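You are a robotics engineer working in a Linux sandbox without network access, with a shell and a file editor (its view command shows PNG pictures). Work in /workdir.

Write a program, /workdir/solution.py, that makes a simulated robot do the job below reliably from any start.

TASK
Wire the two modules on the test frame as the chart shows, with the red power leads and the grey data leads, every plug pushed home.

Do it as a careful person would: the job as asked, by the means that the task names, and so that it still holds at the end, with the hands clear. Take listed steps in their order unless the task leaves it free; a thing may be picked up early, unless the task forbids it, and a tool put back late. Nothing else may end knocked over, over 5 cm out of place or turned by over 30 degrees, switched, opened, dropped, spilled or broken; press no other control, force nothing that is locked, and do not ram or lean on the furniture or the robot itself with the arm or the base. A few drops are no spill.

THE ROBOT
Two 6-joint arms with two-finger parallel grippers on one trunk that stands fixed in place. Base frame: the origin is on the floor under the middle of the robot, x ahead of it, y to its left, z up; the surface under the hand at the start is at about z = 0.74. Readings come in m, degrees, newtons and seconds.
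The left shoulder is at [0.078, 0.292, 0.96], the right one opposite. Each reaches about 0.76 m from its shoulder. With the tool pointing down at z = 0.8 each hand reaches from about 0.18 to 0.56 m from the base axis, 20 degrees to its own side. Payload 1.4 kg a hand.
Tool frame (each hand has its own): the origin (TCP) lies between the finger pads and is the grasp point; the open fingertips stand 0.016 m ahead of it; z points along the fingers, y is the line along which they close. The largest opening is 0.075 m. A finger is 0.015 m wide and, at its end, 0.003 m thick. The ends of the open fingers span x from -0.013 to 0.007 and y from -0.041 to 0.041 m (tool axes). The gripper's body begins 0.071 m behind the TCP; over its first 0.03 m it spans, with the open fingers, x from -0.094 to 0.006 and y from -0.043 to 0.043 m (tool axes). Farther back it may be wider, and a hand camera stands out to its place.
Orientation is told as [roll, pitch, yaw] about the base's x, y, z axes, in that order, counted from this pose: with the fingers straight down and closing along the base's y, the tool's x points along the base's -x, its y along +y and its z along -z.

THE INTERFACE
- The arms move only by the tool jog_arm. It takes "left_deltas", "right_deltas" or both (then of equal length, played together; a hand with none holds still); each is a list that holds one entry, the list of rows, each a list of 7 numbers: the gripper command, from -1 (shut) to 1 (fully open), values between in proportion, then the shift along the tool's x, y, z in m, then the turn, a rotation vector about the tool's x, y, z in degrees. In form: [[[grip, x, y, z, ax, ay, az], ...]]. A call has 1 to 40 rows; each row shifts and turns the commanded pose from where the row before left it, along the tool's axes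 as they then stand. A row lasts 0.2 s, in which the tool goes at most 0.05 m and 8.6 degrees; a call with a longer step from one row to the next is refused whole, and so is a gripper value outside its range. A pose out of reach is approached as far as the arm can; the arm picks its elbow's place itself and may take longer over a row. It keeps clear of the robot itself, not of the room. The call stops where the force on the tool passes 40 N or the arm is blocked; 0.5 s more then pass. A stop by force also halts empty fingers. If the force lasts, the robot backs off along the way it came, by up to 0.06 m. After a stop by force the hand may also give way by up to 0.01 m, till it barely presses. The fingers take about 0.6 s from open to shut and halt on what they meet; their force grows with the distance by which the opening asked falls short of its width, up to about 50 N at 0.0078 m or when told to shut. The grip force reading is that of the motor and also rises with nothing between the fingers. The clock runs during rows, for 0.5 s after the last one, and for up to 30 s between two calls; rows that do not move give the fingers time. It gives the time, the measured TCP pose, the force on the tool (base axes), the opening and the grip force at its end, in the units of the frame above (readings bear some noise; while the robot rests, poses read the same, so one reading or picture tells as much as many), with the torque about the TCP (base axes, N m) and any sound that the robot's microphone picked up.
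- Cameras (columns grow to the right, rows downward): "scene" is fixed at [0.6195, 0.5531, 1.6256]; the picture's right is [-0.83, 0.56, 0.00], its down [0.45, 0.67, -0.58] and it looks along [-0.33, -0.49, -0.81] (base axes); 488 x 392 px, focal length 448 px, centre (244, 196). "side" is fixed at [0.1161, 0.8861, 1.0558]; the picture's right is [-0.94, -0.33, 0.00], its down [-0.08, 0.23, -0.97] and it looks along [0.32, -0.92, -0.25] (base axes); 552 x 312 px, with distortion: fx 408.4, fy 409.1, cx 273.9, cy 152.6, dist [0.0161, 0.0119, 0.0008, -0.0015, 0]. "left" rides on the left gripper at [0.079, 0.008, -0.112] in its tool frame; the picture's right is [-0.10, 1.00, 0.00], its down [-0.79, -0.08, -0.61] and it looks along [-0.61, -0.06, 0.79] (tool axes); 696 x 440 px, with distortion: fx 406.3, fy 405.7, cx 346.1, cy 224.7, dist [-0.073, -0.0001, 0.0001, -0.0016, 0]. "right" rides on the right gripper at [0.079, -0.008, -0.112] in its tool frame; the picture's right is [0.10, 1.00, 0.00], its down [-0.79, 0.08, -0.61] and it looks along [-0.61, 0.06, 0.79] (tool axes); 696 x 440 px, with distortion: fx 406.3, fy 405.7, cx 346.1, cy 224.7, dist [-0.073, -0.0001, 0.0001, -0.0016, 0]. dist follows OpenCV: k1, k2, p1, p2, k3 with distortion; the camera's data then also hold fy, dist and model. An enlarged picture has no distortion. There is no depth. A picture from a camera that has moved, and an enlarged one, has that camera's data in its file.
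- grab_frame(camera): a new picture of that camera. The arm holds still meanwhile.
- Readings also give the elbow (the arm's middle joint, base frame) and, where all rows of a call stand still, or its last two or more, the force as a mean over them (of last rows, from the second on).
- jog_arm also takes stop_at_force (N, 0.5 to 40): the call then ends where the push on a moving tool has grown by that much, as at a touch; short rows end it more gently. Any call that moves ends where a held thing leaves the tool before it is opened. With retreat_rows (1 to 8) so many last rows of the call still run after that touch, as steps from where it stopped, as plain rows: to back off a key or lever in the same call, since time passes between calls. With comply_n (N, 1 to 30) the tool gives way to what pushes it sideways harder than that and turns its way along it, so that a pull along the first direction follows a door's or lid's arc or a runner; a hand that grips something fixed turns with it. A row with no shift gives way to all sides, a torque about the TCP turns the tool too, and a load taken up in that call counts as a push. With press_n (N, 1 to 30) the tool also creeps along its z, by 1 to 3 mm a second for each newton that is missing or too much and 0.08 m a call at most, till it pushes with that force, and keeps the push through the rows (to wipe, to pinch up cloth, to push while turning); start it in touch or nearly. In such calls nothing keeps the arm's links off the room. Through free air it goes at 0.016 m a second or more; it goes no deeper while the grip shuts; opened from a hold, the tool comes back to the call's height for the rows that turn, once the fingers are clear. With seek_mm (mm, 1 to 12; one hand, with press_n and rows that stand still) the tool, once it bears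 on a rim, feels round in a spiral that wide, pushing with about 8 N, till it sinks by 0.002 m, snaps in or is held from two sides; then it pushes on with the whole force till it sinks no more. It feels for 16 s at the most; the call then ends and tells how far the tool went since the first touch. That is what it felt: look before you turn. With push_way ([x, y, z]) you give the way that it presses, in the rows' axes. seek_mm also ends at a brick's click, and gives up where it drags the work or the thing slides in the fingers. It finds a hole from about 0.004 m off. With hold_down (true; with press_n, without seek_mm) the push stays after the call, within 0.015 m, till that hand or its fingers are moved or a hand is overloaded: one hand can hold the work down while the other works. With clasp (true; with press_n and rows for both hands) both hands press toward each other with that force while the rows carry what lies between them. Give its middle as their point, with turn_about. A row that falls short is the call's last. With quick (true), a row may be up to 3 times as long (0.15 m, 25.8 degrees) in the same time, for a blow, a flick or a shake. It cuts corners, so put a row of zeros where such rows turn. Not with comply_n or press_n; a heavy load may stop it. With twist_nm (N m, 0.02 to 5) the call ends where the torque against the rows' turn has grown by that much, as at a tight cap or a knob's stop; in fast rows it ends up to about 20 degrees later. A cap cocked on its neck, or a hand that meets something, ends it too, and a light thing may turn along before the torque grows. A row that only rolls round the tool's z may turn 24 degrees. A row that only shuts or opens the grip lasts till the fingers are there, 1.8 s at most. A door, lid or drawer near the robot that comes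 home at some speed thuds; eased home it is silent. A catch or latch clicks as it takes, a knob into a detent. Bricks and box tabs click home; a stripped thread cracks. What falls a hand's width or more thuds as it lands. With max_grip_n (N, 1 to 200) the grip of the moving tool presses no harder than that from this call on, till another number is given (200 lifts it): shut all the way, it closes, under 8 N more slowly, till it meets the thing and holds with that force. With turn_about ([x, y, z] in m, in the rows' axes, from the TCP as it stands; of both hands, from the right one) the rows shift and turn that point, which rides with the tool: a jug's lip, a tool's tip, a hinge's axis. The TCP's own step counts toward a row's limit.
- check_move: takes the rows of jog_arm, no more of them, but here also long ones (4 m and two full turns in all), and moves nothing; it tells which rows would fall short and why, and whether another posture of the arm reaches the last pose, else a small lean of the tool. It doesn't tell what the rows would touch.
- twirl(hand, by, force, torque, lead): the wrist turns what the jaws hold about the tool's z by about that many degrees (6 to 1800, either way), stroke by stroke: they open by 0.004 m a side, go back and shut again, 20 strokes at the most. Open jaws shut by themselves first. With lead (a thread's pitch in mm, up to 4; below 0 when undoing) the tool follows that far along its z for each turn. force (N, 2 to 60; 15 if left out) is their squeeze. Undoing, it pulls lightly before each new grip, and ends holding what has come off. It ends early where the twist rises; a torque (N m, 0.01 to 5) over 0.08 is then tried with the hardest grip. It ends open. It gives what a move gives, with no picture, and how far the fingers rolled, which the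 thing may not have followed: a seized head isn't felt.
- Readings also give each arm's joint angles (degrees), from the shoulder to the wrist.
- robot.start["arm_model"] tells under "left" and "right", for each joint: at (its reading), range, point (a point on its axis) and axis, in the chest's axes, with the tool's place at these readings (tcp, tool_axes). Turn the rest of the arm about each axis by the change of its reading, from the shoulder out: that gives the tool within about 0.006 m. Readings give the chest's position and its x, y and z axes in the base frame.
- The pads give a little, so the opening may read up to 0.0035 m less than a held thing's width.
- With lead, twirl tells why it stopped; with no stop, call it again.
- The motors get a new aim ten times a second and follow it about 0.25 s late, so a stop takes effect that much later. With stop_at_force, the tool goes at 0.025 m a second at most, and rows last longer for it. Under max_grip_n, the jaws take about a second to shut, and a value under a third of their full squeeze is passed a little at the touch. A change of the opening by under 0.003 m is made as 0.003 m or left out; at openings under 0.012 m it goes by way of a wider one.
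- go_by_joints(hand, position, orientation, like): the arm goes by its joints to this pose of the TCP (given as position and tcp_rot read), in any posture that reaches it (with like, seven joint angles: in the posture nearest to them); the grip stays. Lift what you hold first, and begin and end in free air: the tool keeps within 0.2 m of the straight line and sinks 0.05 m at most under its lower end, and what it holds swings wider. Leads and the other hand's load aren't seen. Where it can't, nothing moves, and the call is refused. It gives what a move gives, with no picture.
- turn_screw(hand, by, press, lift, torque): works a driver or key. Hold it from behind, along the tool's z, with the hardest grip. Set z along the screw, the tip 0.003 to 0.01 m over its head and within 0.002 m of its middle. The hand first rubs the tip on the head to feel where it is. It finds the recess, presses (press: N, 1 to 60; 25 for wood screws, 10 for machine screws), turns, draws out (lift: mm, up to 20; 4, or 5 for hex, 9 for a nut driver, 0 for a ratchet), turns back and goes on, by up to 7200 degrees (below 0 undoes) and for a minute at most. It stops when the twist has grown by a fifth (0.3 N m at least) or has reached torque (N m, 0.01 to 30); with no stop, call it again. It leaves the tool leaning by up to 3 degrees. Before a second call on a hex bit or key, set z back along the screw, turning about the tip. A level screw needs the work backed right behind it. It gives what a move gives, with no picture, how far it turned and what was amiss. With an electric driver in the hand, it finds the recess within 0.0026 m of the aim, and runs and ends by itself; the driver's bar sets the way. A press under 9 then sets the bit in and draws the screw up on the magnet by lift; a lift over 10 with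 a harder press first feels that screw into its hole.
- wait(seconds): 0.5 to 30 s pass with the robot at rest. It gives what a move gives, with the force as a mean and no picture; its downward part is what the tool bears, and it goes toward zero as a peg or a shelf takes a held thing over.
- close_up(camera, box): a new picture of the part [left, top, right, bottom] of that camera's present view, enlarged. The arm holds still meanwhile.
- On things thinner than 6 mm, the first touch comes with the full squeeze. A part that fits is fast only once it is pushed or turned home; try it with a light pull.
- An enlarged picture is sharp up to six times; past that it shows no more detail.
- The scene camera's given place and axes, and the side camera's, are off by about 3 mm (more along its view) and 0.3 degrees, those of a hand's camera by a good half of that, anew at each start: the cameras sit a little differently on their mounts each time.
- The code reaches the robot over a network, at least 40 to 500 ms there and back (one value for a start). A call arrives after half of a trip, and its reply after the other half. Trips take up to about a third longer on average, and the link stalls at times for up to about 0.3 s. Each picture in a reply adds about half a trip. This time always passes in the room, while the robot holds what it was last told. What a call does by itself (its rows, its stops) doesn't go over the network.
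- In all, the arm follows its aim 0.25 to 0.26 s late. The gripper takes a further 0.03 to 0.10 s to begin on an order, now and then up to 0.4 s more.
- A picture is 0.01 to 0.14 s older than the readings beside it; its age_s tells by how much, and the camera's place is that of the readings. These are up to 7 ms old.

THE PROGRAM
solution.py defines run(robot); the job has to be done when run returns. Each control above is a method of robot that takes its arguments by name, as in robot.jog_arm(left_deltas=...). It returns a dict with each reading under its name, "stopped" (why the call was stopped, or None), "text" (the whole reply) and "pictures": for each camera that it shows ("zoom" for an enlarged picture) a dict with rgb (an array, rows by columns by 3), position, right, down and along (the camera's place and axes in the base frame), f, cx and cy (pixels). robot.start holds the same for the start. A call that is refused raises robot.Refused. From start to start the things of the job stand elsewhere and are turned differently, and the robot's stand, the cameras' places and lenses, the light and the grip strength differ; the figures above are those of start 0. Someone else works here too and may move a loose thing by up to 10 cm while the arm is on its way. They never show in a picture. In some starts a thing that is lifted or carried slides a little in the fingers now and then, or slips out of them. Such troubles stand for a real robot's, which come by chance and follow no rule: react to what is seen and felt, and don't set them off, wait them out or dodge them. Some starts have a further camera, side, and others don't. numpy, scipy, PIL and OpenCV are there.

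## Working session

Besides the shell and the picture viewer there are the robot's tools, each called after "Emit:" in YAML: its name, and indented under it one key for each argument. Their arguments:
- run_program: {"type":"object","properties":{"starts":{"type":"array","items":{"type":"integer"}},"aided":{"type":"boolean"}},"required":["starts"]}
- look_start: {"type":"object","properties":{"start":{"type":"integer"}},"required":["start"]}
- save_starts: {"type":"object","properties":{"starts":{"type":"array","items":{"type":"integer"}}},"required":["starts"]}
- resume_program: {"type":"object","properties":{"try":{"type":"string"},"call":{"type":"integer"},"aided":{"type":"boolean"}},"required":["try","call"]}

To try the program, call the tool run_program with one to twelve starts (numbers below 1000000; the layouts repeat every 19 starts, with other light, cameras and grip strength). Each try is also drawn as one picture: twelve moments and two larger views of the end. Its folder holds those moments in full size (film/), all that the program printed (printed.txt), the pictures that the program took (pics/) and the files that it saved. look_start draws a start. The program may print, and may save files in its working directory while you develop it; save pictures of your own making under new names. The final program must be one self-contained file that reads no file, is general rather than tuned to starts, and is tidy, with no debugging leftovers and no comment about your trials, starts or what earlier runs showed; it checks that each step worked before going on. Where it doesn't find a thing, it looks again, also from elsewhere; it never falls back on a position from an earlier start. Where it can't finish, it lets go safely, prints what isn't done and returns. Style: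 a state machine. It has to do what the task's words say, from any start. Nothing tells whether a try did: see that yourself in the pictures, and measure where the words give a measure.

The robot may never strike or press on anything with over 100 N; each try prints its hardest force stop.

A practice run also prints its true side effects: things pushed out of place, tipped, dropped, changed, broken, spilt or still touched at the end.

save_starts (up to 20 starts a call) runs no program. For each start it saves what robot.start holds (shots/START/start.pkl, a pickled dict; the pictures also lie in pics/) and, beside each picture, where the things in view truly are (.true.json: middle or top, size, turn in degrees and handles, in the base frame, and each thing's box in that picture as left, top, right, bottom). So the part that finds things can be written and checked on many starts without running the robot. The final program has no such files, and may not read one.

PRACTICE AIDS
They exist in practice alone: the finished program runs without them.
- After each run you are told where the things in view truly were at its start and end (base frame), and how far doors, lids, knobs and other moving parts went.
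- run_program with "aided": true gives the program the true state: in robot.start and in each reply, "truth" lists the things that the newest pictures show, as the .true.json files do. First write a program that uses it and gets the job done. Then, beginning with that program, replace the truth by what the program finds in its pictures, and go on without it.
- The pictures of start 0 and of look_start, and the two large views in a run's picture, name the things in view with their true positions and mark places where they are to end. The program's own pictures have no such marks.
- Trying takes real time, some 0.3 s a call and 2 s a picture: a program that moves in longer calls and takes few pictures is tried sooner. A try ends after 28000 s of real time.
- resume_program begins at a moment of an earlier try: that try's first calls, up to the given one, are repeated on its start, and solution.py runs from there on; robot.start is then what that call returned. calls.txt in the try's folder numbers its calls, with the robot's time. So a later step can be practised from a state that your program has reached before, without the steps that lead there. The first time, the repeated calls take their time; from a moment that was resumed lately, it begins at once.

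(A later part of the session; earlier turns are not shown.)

```bash
cd /workdir; cat src/40_arm.py src/50_rig.py
```

```text
# ---------------------------------------------------------------- the arms

class Arm:
    """An arm's kinematics, and the errors of its readings as learnt from pictures of the test frame.

    The errors are: joint offsets (6), sag of the joints under the hand's weight (6), a step
    of the arm's base (6) and a step of the hand (6).
    """

    JOINTS = [0, 1, 3, 4, 5, 6]
    ERROR_SPREAD = np.r_[np.array([2, 2, 2, 4, 3, 3]) * DEG, np.array([0.01, 3, 3, 12, 3, 3]) * DEG,
                         np.full(3, 0.7 * DEG), np.full(3, 16 * MM), np.full(3, 0.25 * DEG), np.full(3, 4 * MM)]
    UNEXPLAINED = spread(0.12, 0.35)
    STIFFNESS = np.array([400, 350, 350, 15, 12.5, 12.5])  # of the joints, N m a radian
    LEAST_BEND = 42 * DEG  # of the elbow; a straighter arm doesn't follow its commands
    FLEX = 1 / 6000  # of the links, m a newton

    def __init__(self, hand, start):
        model = start["arm_model"][hand]
        chest = pose(np.array(start["chest axes"], float).T, start["chest position"])
        self.hand, self.grip = hand, 1.0
        self.rest = np.array(model["at"])[self.JOINTS] * DEG
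        self.limits = np.array(model["range"])[self.JOINTS] * DEG
        self.limits[2, 0] = self.LEAST_BEND
        self.pivots = apply(chest, np.array(model["point"])[self.JOINTS])
        self.axes = unit(np.array(model["axis"], float)[self.JOINTS]) @ chest[:3, :3].T
        self.update(start)
        self.rest_pose = self.command = self.reading
        self.lens = start["pictures"][hand]
        self.given_mount = inverse(self.reading) @ given_camera_pose(self.lens)
        self.mount = self.given_mount
        self.errors, self.covariance = np.zeros(24), np.diag(self.ERROR_SPREAD ** 2)
        self.sightings = []

    def update(self, reply):
        name = self.hand
        self.reading = pose(tool_axes(*reply[name + "_tcp_rot"]), reply[name + "_position"])
        self.joints = np.array(reply[name + "_joint angles"])[self.JOINTS] * DEG
        self.opening = reply[name + "_opening"]
        self.force = np.array(reply[name + "_ft_force"])

    def chain(self, joints):
        """The tool's pose as it would read at these joint angles, and the joints' pivots and axes."""
        rotation, offset, pivots, axes = np.eye(3), np.zeros(3), [], []
        for pivot, axis, angle in zip(self.pivots, self.axes, joints - self.rest):
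            pivots.append(rotation @ pivot + offset)
            axes.append(rotation @ axis)
            swing = turn(axes[-1] * angle)
            rotation, offset = swing @ rotation, swing @ (offset - pivots[-1]) + pivots[-1]
        return pose(rotation, offset) @ self.rest_pose, np.array(pivots), np.array(axes)

    def camera_at(self, joints, reading):
        """The camera's true pose at a reading, and how a step of it (base axes) depends on the errors."""
        plain, pivots, axes = self.chain(joints)
        weights = [(apply(plain, (-0.045, 0, -0.11)), 1.0, 6), (pivots[3], 0.7, 3), (pivots[2], 0.8, 2)]
        torques = sum(mass * (np.cross(at - pivots, -Z) * axes).sum(1) * (np.arange(6) < carriers)
                      for at, mass, carriers in weights)
        torques[1:3] -= (0.6, 0.35)
        bent, pivots, axes = self.chain(joints + self.errors[:6] + self.errors[6:12] * torques)
        hand = from_step(self.errors[12:18]) @ bent @ inverse(plain) @ reading @ from_step(self.errors[18:])
        by_joint = np.c_[axes, np.cross(pivots, axes)].T
        return hand @ self.given_mount, np.hstack([by_joint, by_joint * torques, np.eye(6), adjoint(hand)])

    def tool_at(self, joints, reading):
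        return self.camera_at(joints, reading)[0] @ inverse(self.mount)

    @property
    def tool(self):
        return self.tool_at(self.joints, self.reading)

    @property
    def camera(self):
        return self.camera_at(self.joints, self.reading)[0]

    def doubt(self, thing):
        """Covariance of a fixed thing's pose, in its own axes, as this arm's camera would see it."""
        camera, jacobian = self.camera_at(self.joints, self.reading)
        jacobian, own = adjoint(inverse(thing)) @ jacobian, adjoint(inverse(thing) @ camera)
        return jacobian @ self.covariance @ jacobian.T + 4 * own @ self.UNEXPLAINED @ own.T

    def learn(self, view, fit, frame):
        """Refits the errors with one more sighting of the test frame."""
        seen = inverse(view.pose) @ fit.pose
        own = adjoint(inverse(seen))
        soften = np.linalg.inv(np.eye(6) + fit.information @ own @ self.UNEXPLAINED @ own.T)
        self.sightings.append((self.joints, self.reading, seen, soften @ fit.information, soften @ fit.pull))
        for _ in range(3 if len(self.sightings) < 6 else 1):
            information, pull = np.diag(self.ERROR_SPREAD ** -2), -self.errors / self.ERROR_SPREAD ** 2
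            for joints, reading, seen, weight, offset in self.sightings:
                camera, jacobian = self.camera_at(joints, reading)
                jacobian = adjoint(inverse(frame)) @ jacobian
                information += jacobian.T @ weight @ jacobian
                pull += jacobian.T @ (weight @ step_between(camera @ seen, frame) - offset)
            self.covariance = np.linalg.inv(information)
            self.errors = self.errors + self.covariance @ pull

    def wind_up(self, force, point):
        """How the command has to move (base axes) for the soft joints to press with a force at a point of the hand."""
        plain, pivots, axes = self.chain(self.joints)
        torques = np.cross(axes, apply(plain, point) - pivots) @ force
        return pose(place=force * self.FLEX) @ self.chain(self.joints + torques / self.STIFFNESS)[0] @ inverse(plain)

    def solve(self, reading, joints):
        """Joint angles for a reading, and their least margin to a limit (negative: out of reach)."""
        for _ in range(30):
            now, pivots, axes = self.chain(joints)
            step = step_between(now, reading)
            error = np.r_[0.2 * now[:3, :3] @ step[:3], now[:3, :3] @ step[3:]]
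            if np.linalg.norm(error) < 2e-4:
                return joints, np.minimum(joints - self.limits[:, 0], self.limits[:, 1] - joints).min()
            jacobian = np.c_[0.2 * axes, np.cross(axes, now[:3, 3] - pivots)].T
            change = np.linalg.solve(jacobian.T @ jacobian + 2e-5 * np.eye(6), jacobian.T @ error)
            joints = joints + change * min(1, 0.4 / np.abs(change).max())
        return joints, -1.0

    def aim(self, tool, joints=None):
        """The reading, joint angles and joint margin at which the tool truly has this pose."""
        joints, reading = self.rest if joints is None else joints, tool
        for _ in range(3):
            reading = reading @ inverse(self.tool_at(joints, reading)) @ tool
            joints, margin = self.solve(reading, joints)
        return reading, joints, margin

    def eased(self, reading, joints):
        """The reading, its joint angles and margin, leaning outward where the arm or the wrist needs it."""
        for _ in range(10):
            found, margin = self.solve(reading, joints)
            stretched = margin == -1 or found[2] < self.LEAST_BEND + DEG
            excess = 4 * DEG if stretched else found[3] - (self.limits[3, 1] - 1.5 * DEG)
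            if excess < 0:
                break
            axis = unit(np.cross(reading[:3, 3] - self.pivots[0], Z))
            reading = pose(turn(axis * (excess + 0.3 * DEG)) @ reading[:3, :3], reading[:3, 3])
        return reading, found, margin


# ---------------------------------------------------------------- moving and looking

STILL = np.zeros(6)


class Rig:
    """The robot's controls, in terms of true poses."""

    def __init__(self, robot):
        self.robot = robot
        self.arms = {hand: Arm(hand, robot.start) for hand in HANDS}
        self.heard = ""

    def other(self, arm):
        return self.arms[HANDS[arm.hand == "left"]]

    def jog(self, arm, steps, **options):
        """Plays the steps, in as many calls as it takes; gives why they were stopped, or None."""
        for first in range(0, len(steps), 40):
            rows = [[arm.grip, *map(float, step[3:]), *map(float, step[:3] / DEG)] for step in steps[first:first + 40]]
            reply = self.robot.jog_arm(**{arm.hand + "_deltas": [rows]}, **options)
            self.heard += str(reply.get("heard") or "")
            for each in self.arms.values():
                each.update(reply)
            arm.command = functools.reduce(np.matmul, map(from_step, steps[first:first + 40]), arm.command)
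            if reply["stopped"]:
                arm.command = arm.reading
                return reply["stopped"]
        return None

    def follow(self, arm, readings, stride, swing, **options):
        """Goes from the first of these readings through the others, by at most stride (m) and swing a row."""
        steps = []
        for here, there in zip(readings, readings[1:]):
            distance, angle = gap(here, there)
            count = int(max(1, np.ceil(distance / stride), np.ceil(angle / swing)))
            stations = [between(here, there, k / count) for k in range(count + 1)]
            steps += [step_between(a, b) for a, b in zip(stations, stations[1:])]
        return self.jog(arm, steps, **options)

    def move(self, arm, *tools, stride=0.01, swing=5 * DEG, **options):
        """Takes the tool through these poses on straight lines."""
        readings, joints = [arm.reading], arm.joints
        for tool in tools:
            reading, joints, _ = arm.eased(arm.aim(tool, joints)[0], joints)
            readings.append(reading)
        return self.follow(arm, readings, stride, swing, **options)

    def sweep(self, arm, *tools, stride=0.03, **options):
        """Takes the tool through these poses, turning the joints evenly in between."""
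        readings, joints = [arm.reading], arm.joints
        for tool in tools:
            reading, goal, margin = arm.eased(arm.aim(tool)[0], arm.rest)
            if margin < 0:
                return "out of reach"
            distance, angle = gap(readings[-1], reading)
            count = int(max(1, np.ceil(1.15 * distance / stride), np.ceil(np.abs(goal - joints).max() / (7 * DEG)),
                            np.ceil(angle / (7 * DEG))))
            readings += [arm.chain(joints + (goal - joints) * k / count)[0] for k in range(1, count + 1)]
            joints = goal
        return self.follow(arm, readings, 0.048, 8.4 * DEG, **options)

    def press(self, arm, point, way, force):
        """Goes down by the way, presses straight down with a point of the hand, and lets up again."""
        arm.command = arm.reading
        lowered = shift(0, 0, -way) @ arm.reading
        ramp = [arm.wind_up(-Z * force * part, point) @ lowered for part in np.linspace(0, 1, 9)]
        if not self.follow(arm, [arm.reading, between(arm.reading, lowered, 0.5), *ramp], 0.02, 5 * DEG):
            self.follow(arm, [arm.command, arm.reading], 0.012, 3 * DEG)

    def set_opening(self, arm, opening, **options):
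        arm.grip = float(np.clip(opening / 0.0375 - 1, -1, 1))
        return self.jog(arm, [STILL] * 3, **options)

    def picture(self, camera, box=None):
        if box is None:
            return self.robot.grab_frame(camera=camera)["pictures"][camera]
        return self.robot.close_up(camera=camera, box=box)["pictures"]["zoom"]

    def look(self, arm, points=None, blocking=True):
        """A view from this arm's camera, enlarged to the given points."""
        box = None if points is None else View(arm.lens, arm.camera).box_round(points)
        picture = self.picture(arm.hand, box)
        arm.reading = given_camera_pose(picture) @ inverse(arm.given_mount)
        view = View(picture, arm.camera)
        if blocking:
            for hull in gripper_hulls(arm.opening):
                view.block(apply(arm.tool, hull), 3)
        return view
```

```bash
cd /workdir; cat src/60_sight.py src/70_plugs.py src/80_find.py
```

```text
# ---------------------------------------------------------------- finding the test frame

def find_frame(view):
    """The test frame's rough pose, from the colours of its boxes; None if they aren't there."""
    step = 2 * MM
    colours, shown, places = view.from_above((0.15, -0.4), (0.7, 0.45), TABLE_Z + 37 * MM, step)
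    red, green, blue = np.moveaxis(colours / (colours.sum(2, keepdims=True) + 30), 2, 0)
    marks = {"blue": blue - red, "green": 2 * (green - np.maximum(red, blue)),
             "sender": np.minimum(red, green) - blue - 0.1}
    x, y = np.meshgrid(np.arange(-80, 160, step / MM), np.arange(-200, 200, step / MM), indexing="ij")
    best_score, best = 0.04, None
    for yaw in np.arange(-24, 25, 2) * DEG:
        u, v = x * np.cos(yaw) + y * np.sin(yaw), y * np.cos(yaw) - x * np.sin(yaw)
        scores = 0
        for name, mark in marks.items():
            x0, x1, y0, y1, _ = BOXES[name]
            inside = ((u > x0) & (u < x1) & (v > y0) & (v < y1)).astype(np.float32)
            mark = (np.clip(mark, 0, 0.2) * shown).astype(np.float32)
            scores = scores + cv2.matchTemplate(mark, inside - inside.mean(), cv2.TM_CCORR) / inside.sum() / 3
        if scores.max() > best_score:
            corner = places[np.unravel_index(scores.argmax(), scores.shape)]
            best_score = scores.max()
            best = pose(turn(Z * yaw), (corner[0] + 80 * MM, corner[1] + 200 * MM, TABLE_Z))
    return best


def levelled(frame, eye):
    """The frame's pose, swung about the eye that saw it till it is level, and set on the table."""
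    swing = turn(np.cross(frame[:3, 2], Z))
    frame = pose(swing, eye - swing @ eye) @ frame
    return pose(turn(Z * np.arctan2(frame[1, 0], frame[0, 0])), (*frame[:2, 3], TABLE_Z))


def fit_frame(view, frame, doubt):
    """Fits the frame's outline near its expected pose, searching as widely as the doubt asks for."""
    def outline(_):
        return FRAME_OUTLINE

    points = apply(frame, FRAME_OUTLINE[::9, :3])
    points = points[view.shows(points)]
    if len(points) < 3:
        return None
    tries = [frame @ from_step(sign * step) for step in np.linalg.cholesky(doubt).T for sign in (-1, 1)]
    moved = [view.project(apply(each @ inverse(frame), points)) - view.project(points) for each in tries]
    blur = np.sqrt((np.array(moved) ** 2).sum((0, 2)).mean() / 2)
    millimetre = view.focal[0] * MM / view.depth(points).mean()
    starts = [frame]
    if blur > 0.7 * millimetre:
        middle, along = points.mean(0), view.pose[:3, 2]
        wide = blur > 6 * millimetre
        candidates = [pose(place=middle + along * depth) @ pose(turn(along * roll * DEG)) @ pose(place=-middle) @ frame
                      for roll in (np.arange(-7.5, 8, 1.5) if wide else (-1, 0, 1))
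                      for depth in ((-0.015, 0, 0.015) if wide else (0,))]
        found = best_slide(view, outline, candidates, min(3 * blur + 4, 90), max(1.2, 0.8 * millimetre), 2)
        starts += [where for _, where in found]
    reaches = np.maximum(np.array([3.5, 2.5, 1.6, 1.2, 1.0]) * millimetre, (4, 3.5, 3, 2.5, 2.5))
    return max((Fit(view, outline, start, doubt, reaches, frame) for start in starts), key=lambda fit: fit.amount)


def fit_fingers(view, arm):
    """The fingers' true pose, from their outline in the arm's own picture."""
    def outline(_):
        return finger_outline(arm.opening)

    tool, scale = arm.camera @ inverse(arm.given_mount), view.focal[0] / 400
    candidates = [tool @ shift(-0.6 * depth, 0, 0.8 * depth) for depth in (-0.004, 0, 0.004)]
    start = pose(tool[:3, :3], best_slide(view, outline, candidates, 22 * scale, scale)[0][1][:3, 3])
    return Fit(view, outline, start, spread(0.15, 3), np.array([4, 2.5, 2, 1.5]) * scale, tool)

# ---------------------------------------------------------------- plugs: their poses, and how to take them

HINGE_X = -2 * MM  # where along the hand's x a plug's hinge is put
HOLE_BIAS = np.array([-1.1, 0.1]) * MM  # where the nose is seen to be when it is in the hole
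FINGER_REST = np.array([5.5, 0, 10]) * MM  # where the fingers rest on a box's edge while a plug is turned


def place_of(thing):
    return thing[:3, 3]


def cube(place, half):
    return np.array(place) + box_corners(-half, half, -half, half, -half, half)


def lying(place, heading, tilt=0.0, roll=0.0):
    """Pose of a plug whose nose has this heading and dips by the tilt."""
    return pose(turn(Z * heading) @ turn(Y * tilt) @ np.c_[Z, -Y, X] @ turn(Z * roll), place)


def attitude(plug):
    """Heading, tilt and roll of a plug's pose."""
    return np.arctan2(plug[1, 2], plug[0, 2]), -np.arcsin(plug[2, 2]), np.arctan2(-plug[2, 1], plug[2, 0])


def wrapped(angle):
    return (angle + np.pi) % (2 * np.pi) - np.pi


def lean_of(held):
    """The angle from a held plug's nose to the fingers; it is the hand's lean when the plug stands upright."""
    return np.arctan2(held[0, 2], held[2, 2])


def merit(fit):
    return fit.support * fit.amount ** 0.3


def level_spread(plug, tipping, turning, sideways, height):
    """Covariance of a lying plug's pose, from standard deviations about and along level axes (degrees, mm)."""
    level = adjoint(pose(plug[:3, :3].T))
    return level @ spread((tipping, tipping, turning), (sideways, sideways, height)) @ level.T


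def fit_plug(view, shape, candidates, reach, covariance, expected=None, count=4, resting=False):
    """The best fit of a plug that is within reach (mm) of one of the candidate poses; None if none shows."""
    millimetre = view.focal[0] * MM / view.depth(place_of(candidates[0]))
    blur = max(1.2, min(0.8, 0.06 * reach + 0.1) * millimetre)
    starts = [where for _, where in best_slide(view, shape.outline, candidates, reach * millimetre, blur, count)]
    reaches = np.maximum(np.array([2.2, 1.5, 1.0, 0.7, 0.5]) * millimetre, 2.5)
    if resting:
        starts += [Fit(view, shape.outline, start, level_spread(start, 0.3, 10, 6, 0.5), reaches[[0, 0, 1, 2]]).pose
                   for start in starts]
    fits = [Fit(view, shape.outline, start, covariance, reaches[2 * (k >= count):], expected)
            for k, start in enumerate(starts)]
    return max(fits, key=merit, default=None)


def fit_lying(view, shape, place, headings, tilts=(0, 16), rolls=np.arange(0, 180, 22.5)):
    """A plug that lies near this place, rolled and tilted in any way."""
    candidates = [lying(place, heading, tilt * DEG, roll * DEG)
                  for heading, tilt, roll in itertools.product(headings, tilts, rolls)]
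    fit = fit_plug(view, shape, candidates, 12, spread(15, 8), count=6, resting=True)
    if fit is None or not fit.amount:
        return None
    height = apply(fit.pose, shape.corners)[:, 2].min() - TABLE_Z
    sight = unit(place_of(fit.pose) - view.eye)
    rested = pose(place=sight * -(height + 0.4 * MM) / sight[2]) @ fit.pose
    return fit_plug(view, shape, [rested], 1.5, spread(8, 2), rested) if height < 6 * MM or fit.support < 0.8 else fit


def fit_held(view, shape, tool, held, angles, reach):
    """A plug between the fingers, turned by one of the angles from where it is thought to be held."""
    centred = pose(turn(Y * lean_of(held)), held[:3, 3] * (1, 0, 1))
    sight = unit(centred[:3, 3] - apply(inverse(tool), view.eye)) * (1, 0, 1)
    depths = (-0.6 * reach * MM, 0, 0.6 * reach * MM) if reach > 3 else (0,)
    candidates = [tool @ pose(place=sight * depth) @ centred @ pose(turn(Y * angle * DEG))
                  for angle in angles for depth in depths]
    covariance = spread((1.5, max(angles), 1.5), (reach, 1, reach))
    return fit_plug(view, shape, candidates, reach + 1, covariance, tool @ centred)


class Terrain:
    """What the hand has to keep clear of: blocks that stand on the table, each in axes of its own."""

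    ROOM = [(-300, 900, -900, -482, 900), (225, 900, -330, 330, 30), (255, 900, -330, 330, 100),
            (300, 900, -330, 330, 270), (-200, 900, 480, 900, 45)]
    PLATFORM = (-300, 152, -450, 450, 112)  # the robot's own, in the base's axes

    def __init__(self, frame, seated=(), loose=()):
        self.blocks = [(frame, block) for block in (*BOXES.values(), PLATE, PANELS, *self.ROOM)]
        self.blocks.append((shift(0, 0, TABLE_Z), self.PLATFORM))
        for kind, (x, y, z) in map(SOCKETS.get, seated):
            self.blocks.append((frame, (x - 6.5, x + 6.5, y - BODY[kind][1], y + BODY[kind][1], z + 24)))
            self.blocks.append((frame, (x - 4, x + 4, y - 4, y + 4, z + 38)))
        for plug in loose:
            self.blocks.append((pose(turn(Z * attitude(plug)[0]), (*plug[:2, 3], TABLE_Z)), (-13, 19, -11, 11, 13)))

    def clearance(self, points):
        least = (points[:, 2].min() - TABLE_Z) / MM + 2
        for where, (x0, x1, y0, y1, top) in self.blocks:
            x, y, z = apply(inverse(where), points).T / MM
            least = min(least, np.maximum.reduce([x0 - x, x - x1, y0 - y, y - y1, z - top]).min())
        return least * MM

    def hides(self, eye, points):
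        """Which of the points lie in a block or behind one, as seen from the eye."""
        hidden = np.zeros(len(points), bool)
        for where, (x0, x1, y0, y1, top) in self.blocks:
            local = inverse(where)
            hidden |= hidden_by_box(apply(local, eye) / MM, apply(local, points) / MM, (x0, y0, -9), (x1, y1, top))
        return hidden

    def room_for(self, tool, opening):
        return self.clearance(apply(tool, hand_points(round(opening, 3))))

    def raised(self, tool, opening, clearance):
        """The tool's pose, raised till the hand has this clearance (by 0.1 m at most)."""
        for height in np.arange(0, 0.1, 0.005):
            if self.room_for(shift(0, 0, height) @ tool, opening) >= clearance:
                break
        return shift(0, 0, height) @ tool


class Grasp:
    """A way to take a lying plug: across which faces, and with how much of a lean toward its nose."""

    PLAY = 12 * MM

    def __init__(self, plug, kind, quarter, lean, depth):
        self.shape = SHAPES[kind, quarter % 2 == 1]
        self.quarter, self.lean, self.depth = quarter, lean, depth
        self.opening = self.shape.width + self.PLAY
        self.plug = plug @ pose(turn(Z * quarter * np.pi / 2))
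        heading, tilt, self.roll = attitude(self.plug)
        self.followed = np.clip(self.roll, -28 * DEG, 28 * DEG)
        axes = turn(Y * (90 - lean) * DEG)
        lowest = (np.array([(5, 0, 16), (-6, 0, 16), (-16.8, 0, 5)]) * MM @ axes[:, 0]).min()
        x = HINGE_X - (axes @ self.shape.hinge)[0]
        self.held = pose(axes, (x, 0, (lowest + depth * MM - x * axes[0, 0]) / axes[2, 0]))
        self.tool = lying(plug[:3, 3], heading, tilt, self.followed) @ inverse(self.held)


def plan_grasp(arm, terrain, plug, kind, leans=range(50, -16, -5), spare=0.0):
    """The best grasp that is within reach and clear, with room to spare beside the fingers; None if there is none."""
    ways = []
    for quarter in range(4):
        roll = abs(attitude(plug @ pose(turn(Z * quarter * np.pi / 2)))[2]) / DEG
        ways += [(min(lean, 30) + 0.1 * lean + 6 * depth - 1.5 * roll - 15 * (quarter % 2), quarter, lean, depth)
                 for lean, depth in itertools.product(leans, (4.5, 3)) if roll < 60]
    for _, *way in sorted(ways, reverse=True):
        grasp = Grasp(plug, kind, *way)
        heel = apply(grasp.tool, [(-0.093, side * 0.055, -0.053) for side in (-1, 1)])
        if (heel[:, 2].min() > TABLE_Z + 8 * MM
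                and all(terrain.room_for(grasp.tool, grasp.opening + wider) > 2 * MM for wider in {0.0, 2 * spare})
                and arm.aim(grasp.tool)[2] > 3 * DEG):
            return grasp
    return None


def plan_slide(arm, terrain, plug, kind, tether):
    """How to slide a plug, under the shut fingertips, to where it can be taken; None if there is no way.

    Gives the hand's pose on the plug and the shift. The tether is where the lead's other end is plugged in, if it is.
    """
    skin = apply(plug, SHAPES[kind, False].skin)
    here, top = place_of(plug), np.r_[plug[:2, 3], skin[:, 2].max()]
    least = min(terrain.clearance(skin + 1 * MM * Z), 1 * MM) - 0.5 * MM
    ways = [turn(Z * angle * DEG) @ X * length * MM
            for length in (30, 45, 60, 80, 110, 150, 190) for angle in range(0, 360, 20)]

    def cost(way):
        pull = [np.linalg.norm(here + way - end) - max(np.linalg.norm(here - end), 0.13) for end in tether]
        return np.linalg.norm(way) + max([0] + pull)

    for way in sorted(ways, key=cost):
        goal = lying(np.r_[(here + way)[:2], TABLE_Z + 6.5 * MM], attitude(plug)[0])
        if (all(terrain.clearance(skin + 1 * MM * Z + way * part) > least for part in np.linspace(0.1, 1, 10))
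                and plan_grasp(arm, terrain, goal, kind, (10, -5), 8 * MM)):
            for pitch, roll, yaw in itertools.product((-5, -20, -35), (0, 15, -15), (0, 30, -30, 60, -60, 90, -90)):
                tool = pose(tool_axes(roll, pitch, yaw), top) @ shift(-2 * MM, 0, -16.5 * MM)
                path = [pose(place=way * part) @ tool for part in np.linspace(0, 1, 5)]
                if (all(terrain.room_for(shift(0, 0, 3 * MM) @ each, 0) > 2.5 * MM for each in path)
                        and all(arm.aim(each)[2] > 3 * DEG for each in path[::4])):
                    return tool, way
    return None


def plan_pivot(arm, terrain, frame, shape, held, wanted):
    """How to turn a held plug toward the wanted lean against the back of a box; None if there is no room.

    The nose meets the wall first; then the fingers come to rest on the wall's top edge and rock upright
    on it. Gives the hand's poses before they touch, those after, and the plug's pose in the hand at the end.
    """
    hinge = apply(held, shape.hinge) * (1, 0, 1)
    corners = np.array([(shape.nose[0], 0, 20), (shape.body[0], 0, 12)]) * MM - shape.hinge

    def out(tilt):
        return (corners @ turn(Y * tilt)[0]).max()

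    def lean_on_wall(pitch):
        tilts = np.arange(-10, 60) * DEG
        return pitch + np.interp((FINGER_REST - hinge) @ turn(-Y * pitch)[0], list(map(out, tilts)), tilts)

    def hand(edge, pitch, point):
        return frame @ pose(tool_axes(0, -pitch / DEG, 0), edge) @ shift(*-point)

    def paths(edge, pitches):
        first, last = lean_of(held) - pitches[0], lean_on_wall(pitches[0]) - pitches[0]
        tilts = np.linspace(first, last, 2 + int(abs(first - last) / (8 * DEG)))
        drops = np.array([corners[0] @ turn(Y * tilt)[2] for tilt in tilts])
        deepest = drops[-1] - (FINGER_REST - hinge) @ turn(-Y * pitches[0])[2]
        depths = np.interp(tilts, [last, max(last, 30 * DEG) + DEG], [deepest, 13 * MM])
        free = [hand(edge + (out(tilt) + 3 * MM * (tilt == first), 0, drop - depth), pitches[0], hinge)
                for tilt, drop, depth in zip(tilts[:-1], drops, depths)]
        return free, [hand(edge, pitch, FINGER_REST) for pitch in pitches]

    here = apply(inverse(frame), arm.tool[:3, 3])
    edges = [np.array([x1, y, top]) * MM for _, x1, y0, y1, top in (BOXES["supply"], BOXES["sender"])
             for y in np.arange(y0 + 18, y1 - 16, 6)]
    least = next((pitch for pitch in np.arange(-6, 30) * DEG if lean_on_wall(pitch) >= wanted), 30 * DEG)
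    for end in least + np.arange(0, 16, 3) * DEG:
        start = max(end, min(lean_of(held) - 42 * DEG, 45 * DEG))
        pitches = np.linspace(start, end, 2 + int((start - end) / (9 * DEG)))
        for edge in sorted(edges, key=lambda edge: abs(edge[1] - here[1])):
            free, resting = paths(edge, pitches)
            if all(terrain.room_for(pose(place=4 * MM * frame[:3, 0]) @ tool, shape.width) > 1 * MM
                   and arm.aim(tool)[2] > 2 * DEG for tool in (resting[0], resting[-1])):
                swing = pose(turn(Y * (lean_on_wall(end) + 6 * DEG - lean_of(held))))
                return free, resting, shift(*hinge - 3 * MM * X) @ swing @ shift(*-hinge) @ held
    return None


def viewpoint(arm, terrain, place, yaw):
    """A pose of the open hand from which its camera sees this place well, or None."""
    for turned, pitch in itertools.product((yaw, yaw / 2, 0), (0, -15, 15, 25, -30)):
        tool = pose(tool_axes(0, pitch, turned / DEG), place) @ shift(0.014, 0, -0.065)
        tool = terrain.raised(tool, 0.075, 12 * MM)
        eye = apply(tool, arm.mount[:3, 3])
        if (not terrain.hides(eye, place + box_corners(-10, 10, -10, 10, 8, 10)).any()
                and terrain.room_for(tool, 0.075) > 10 * MM and arm.aim(tool)[2] > 3 * DEG):
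            return tool
    return None


def resting_pose(arm, middle):
    """Where a hand is out of the other one's way, if the work lies at this y."""
    return pose(tool_axes(0, 0, 0), (0.22, 0.5 * middle + 0.33 * SIDE[arm.hand], 1.02))


def free_place(arm, terrain, frame, shape, held, sockets, loose):
    """The hand's pose for laying a held plug down: clear of other things, and in reach of the lead's other end."""
    axes = tool_axes(0, np.clip(90 - lean_of(held) / DEG, -30, 8), 0)
    plug = pose(axes) @ held
    drop = min(apply(plug, shape.corners)[:, 2].min(), -17 * MM)
    best, best_score = None, -np.inf
    for x, y in itertools.product(np.arange(-130, 61, 20) * MM, np.arange(0, 361, 20) * MM):
        place = apply(frame, (x, y * SIDE[arm.hand], 2 * MM - drop))
        tool = pose(axes, place)
        away = min([np.linalg.norm(place - place_of(other)) for other in loose] + [0.07])
        taut = max([np.linalg.norm(place - place_of(seat(frame, socket, 0))) - 0.24 for socket in sockets] + [0])
        score = 2 * away - 4 * taut + min(terrain.room_for(shift(0, 0, 0.04) @ tool, 0.075), 0.04) - 0.1 * abs(x + 0.05)
        if score > best_score and terrain.room_for(tool, 0.06) > 0 and arm.aim(tool)[2] > 0:
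            best, best_score = tool, score
    return best


def seat(frame, socket, yaw):
    """Pose of a plug that is home in the socket, for a hand of this yaw (degrees)."""
    return frame @ pose(tool_axes(0, 0, yaw), (np.array(SOCKETS[socket][1]) + (0, 0, 12)) * MM)


def likeliest_hole(rims):
    """Where to set the nose down, in the seat's axes, after it has met the rim at these places."""
    spots = np.stack(np.meshgrid(np.arange(-5, 5.1, 0.25), np.arange(-2.5, 2.6, 0.25)), -1) * MM
    chance = np.exp(-0.5 * (((spots - HOLE_BIAS) / (1.3 * MM, 0.6 * MM)) ** 2).sum(-1))
    for rim in rims:
        chance *= np.where(np.abs(spots - rim[:2]).max(-1) < 1.1 * MM, 0.05, 1)
    return spots.reshape(-1, 2)[cv2.GaussianBlur(chance, (0, 0), 2.5).argmax()]


def upright_grip(lean):
    """Pose in the hand of a plug that is held for pushing in."""
    axes = turn(Y * lean)
    return pose(axes, np.array([-1, 0, 16]) * MM - axes[:, 2] * 4 * MM)


def least_lean(arm, where):
    """The least lean at which the arm reaches a seat and the space over it."""
    for lean in np.arange(6, 60, 2) * DEG:
        if all(arm.aim(shift(0, 0, up) @ where @ inverse(upright_grip(lean)))[2] > 6 * DEG for up in (0, 0.035)):
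            return lean
    return np.pi / 2


# ---------------------------------------------------------------- finding loose plugs

ALL_HEADINGS = np.arange(0, 360, 10) * DEG
TABLE_CORNER = np.array([-180, -464]) * MM  # the near right one, in the test frame's axes


def plug_spots(view, kind, frame, terrain):
    """Places on the table that stand out from it as a plug does: dark for data, bluish white for power."""
    colours, usable, places = view.from_above((0.12, -0.6), (0.64, 0.6), TABLE_Z + 7 * MM, 1.5 * MM)
    usable &= (apply(inverse(frame), places)[..., :2] > TABLE_CORNER).all(-1)
    usable[usable] = ~terrain.hides(view.eye, places[usable] - 3 * MM * Z)
    if usable.sum() < 500:
        return []
    level = np.log(colours + 8)
    mark = level[..., 2] if kind == "power" else -level.mean(2)
    mark = np.where(usable, mark - np.median(mark[usable]), 0)
    ground = (cv2.medianBlur(np.clip(128 + 80 * mark, 0, 255).astype(np.uint8), 41) - 128.0) / 80
    contrast = cv2.GaussianBlur(((mark - ground) * usable).astype(np.float32), (0, 0), 1)
    core = cv2.erode(contrast, cv2.getStructuringElement(cv2.MORPH_ELLIPSE, (7, 7)))
    core = cv2.GaussianBlur(np.maximum(core, 0), (0, 0), 2.5)
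    peaks = (core == cv2.dilate(core, np.ones((13, 13)))) & (core > {"power": 0.07, "data": 0.2}[kind]) & usable
    return places[peaks][np.argsort(-core[peaks])[:6]]


def unlike_a_pair(one, other):
    """How far (mm) two plugs are from lying side by side like those of one lead."""
    first, second = attitude(one)[0], attitude(other)[0]
    turned = wrapped(first - second)
    along, across, _ = turn(-Z * (second + turned / 2)) @ (place_of(one) - place_of(other)) / MM
    return np.linalg.norm([along, abs(across) - 42, min(0.3 * abs(turned) / DEG, 20)])


def mate_of(plug, others):
    """Which of three plugs is this one's mate, if the leads lie as they were put down."""
    return int(np.argmin([unlike_a_pair(plug, others[k]) + unlike_a_pair(others[k - 1], others[k - 2])
                          for k in range(3)]))


def odd_one(plugs, spare_lead):
    """Which of three plugs doesn't belong to the spare lead, given where that one's plugs last lay."""
    def misfit(pair):
        moved = min(sum(np.linalg.norm(place_of(now) - place_of(then)) for now, then in zip(pair, order))
                    for order in (spare_lead, spare_lead[::-1]))
        return unlike_a_pair(*pair) + min(0.5 * moved / MM, 15)

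    return int(np.argmin([misfit((plugs[k - 1], plugs[k - 2])) for k in range(3)]))
```

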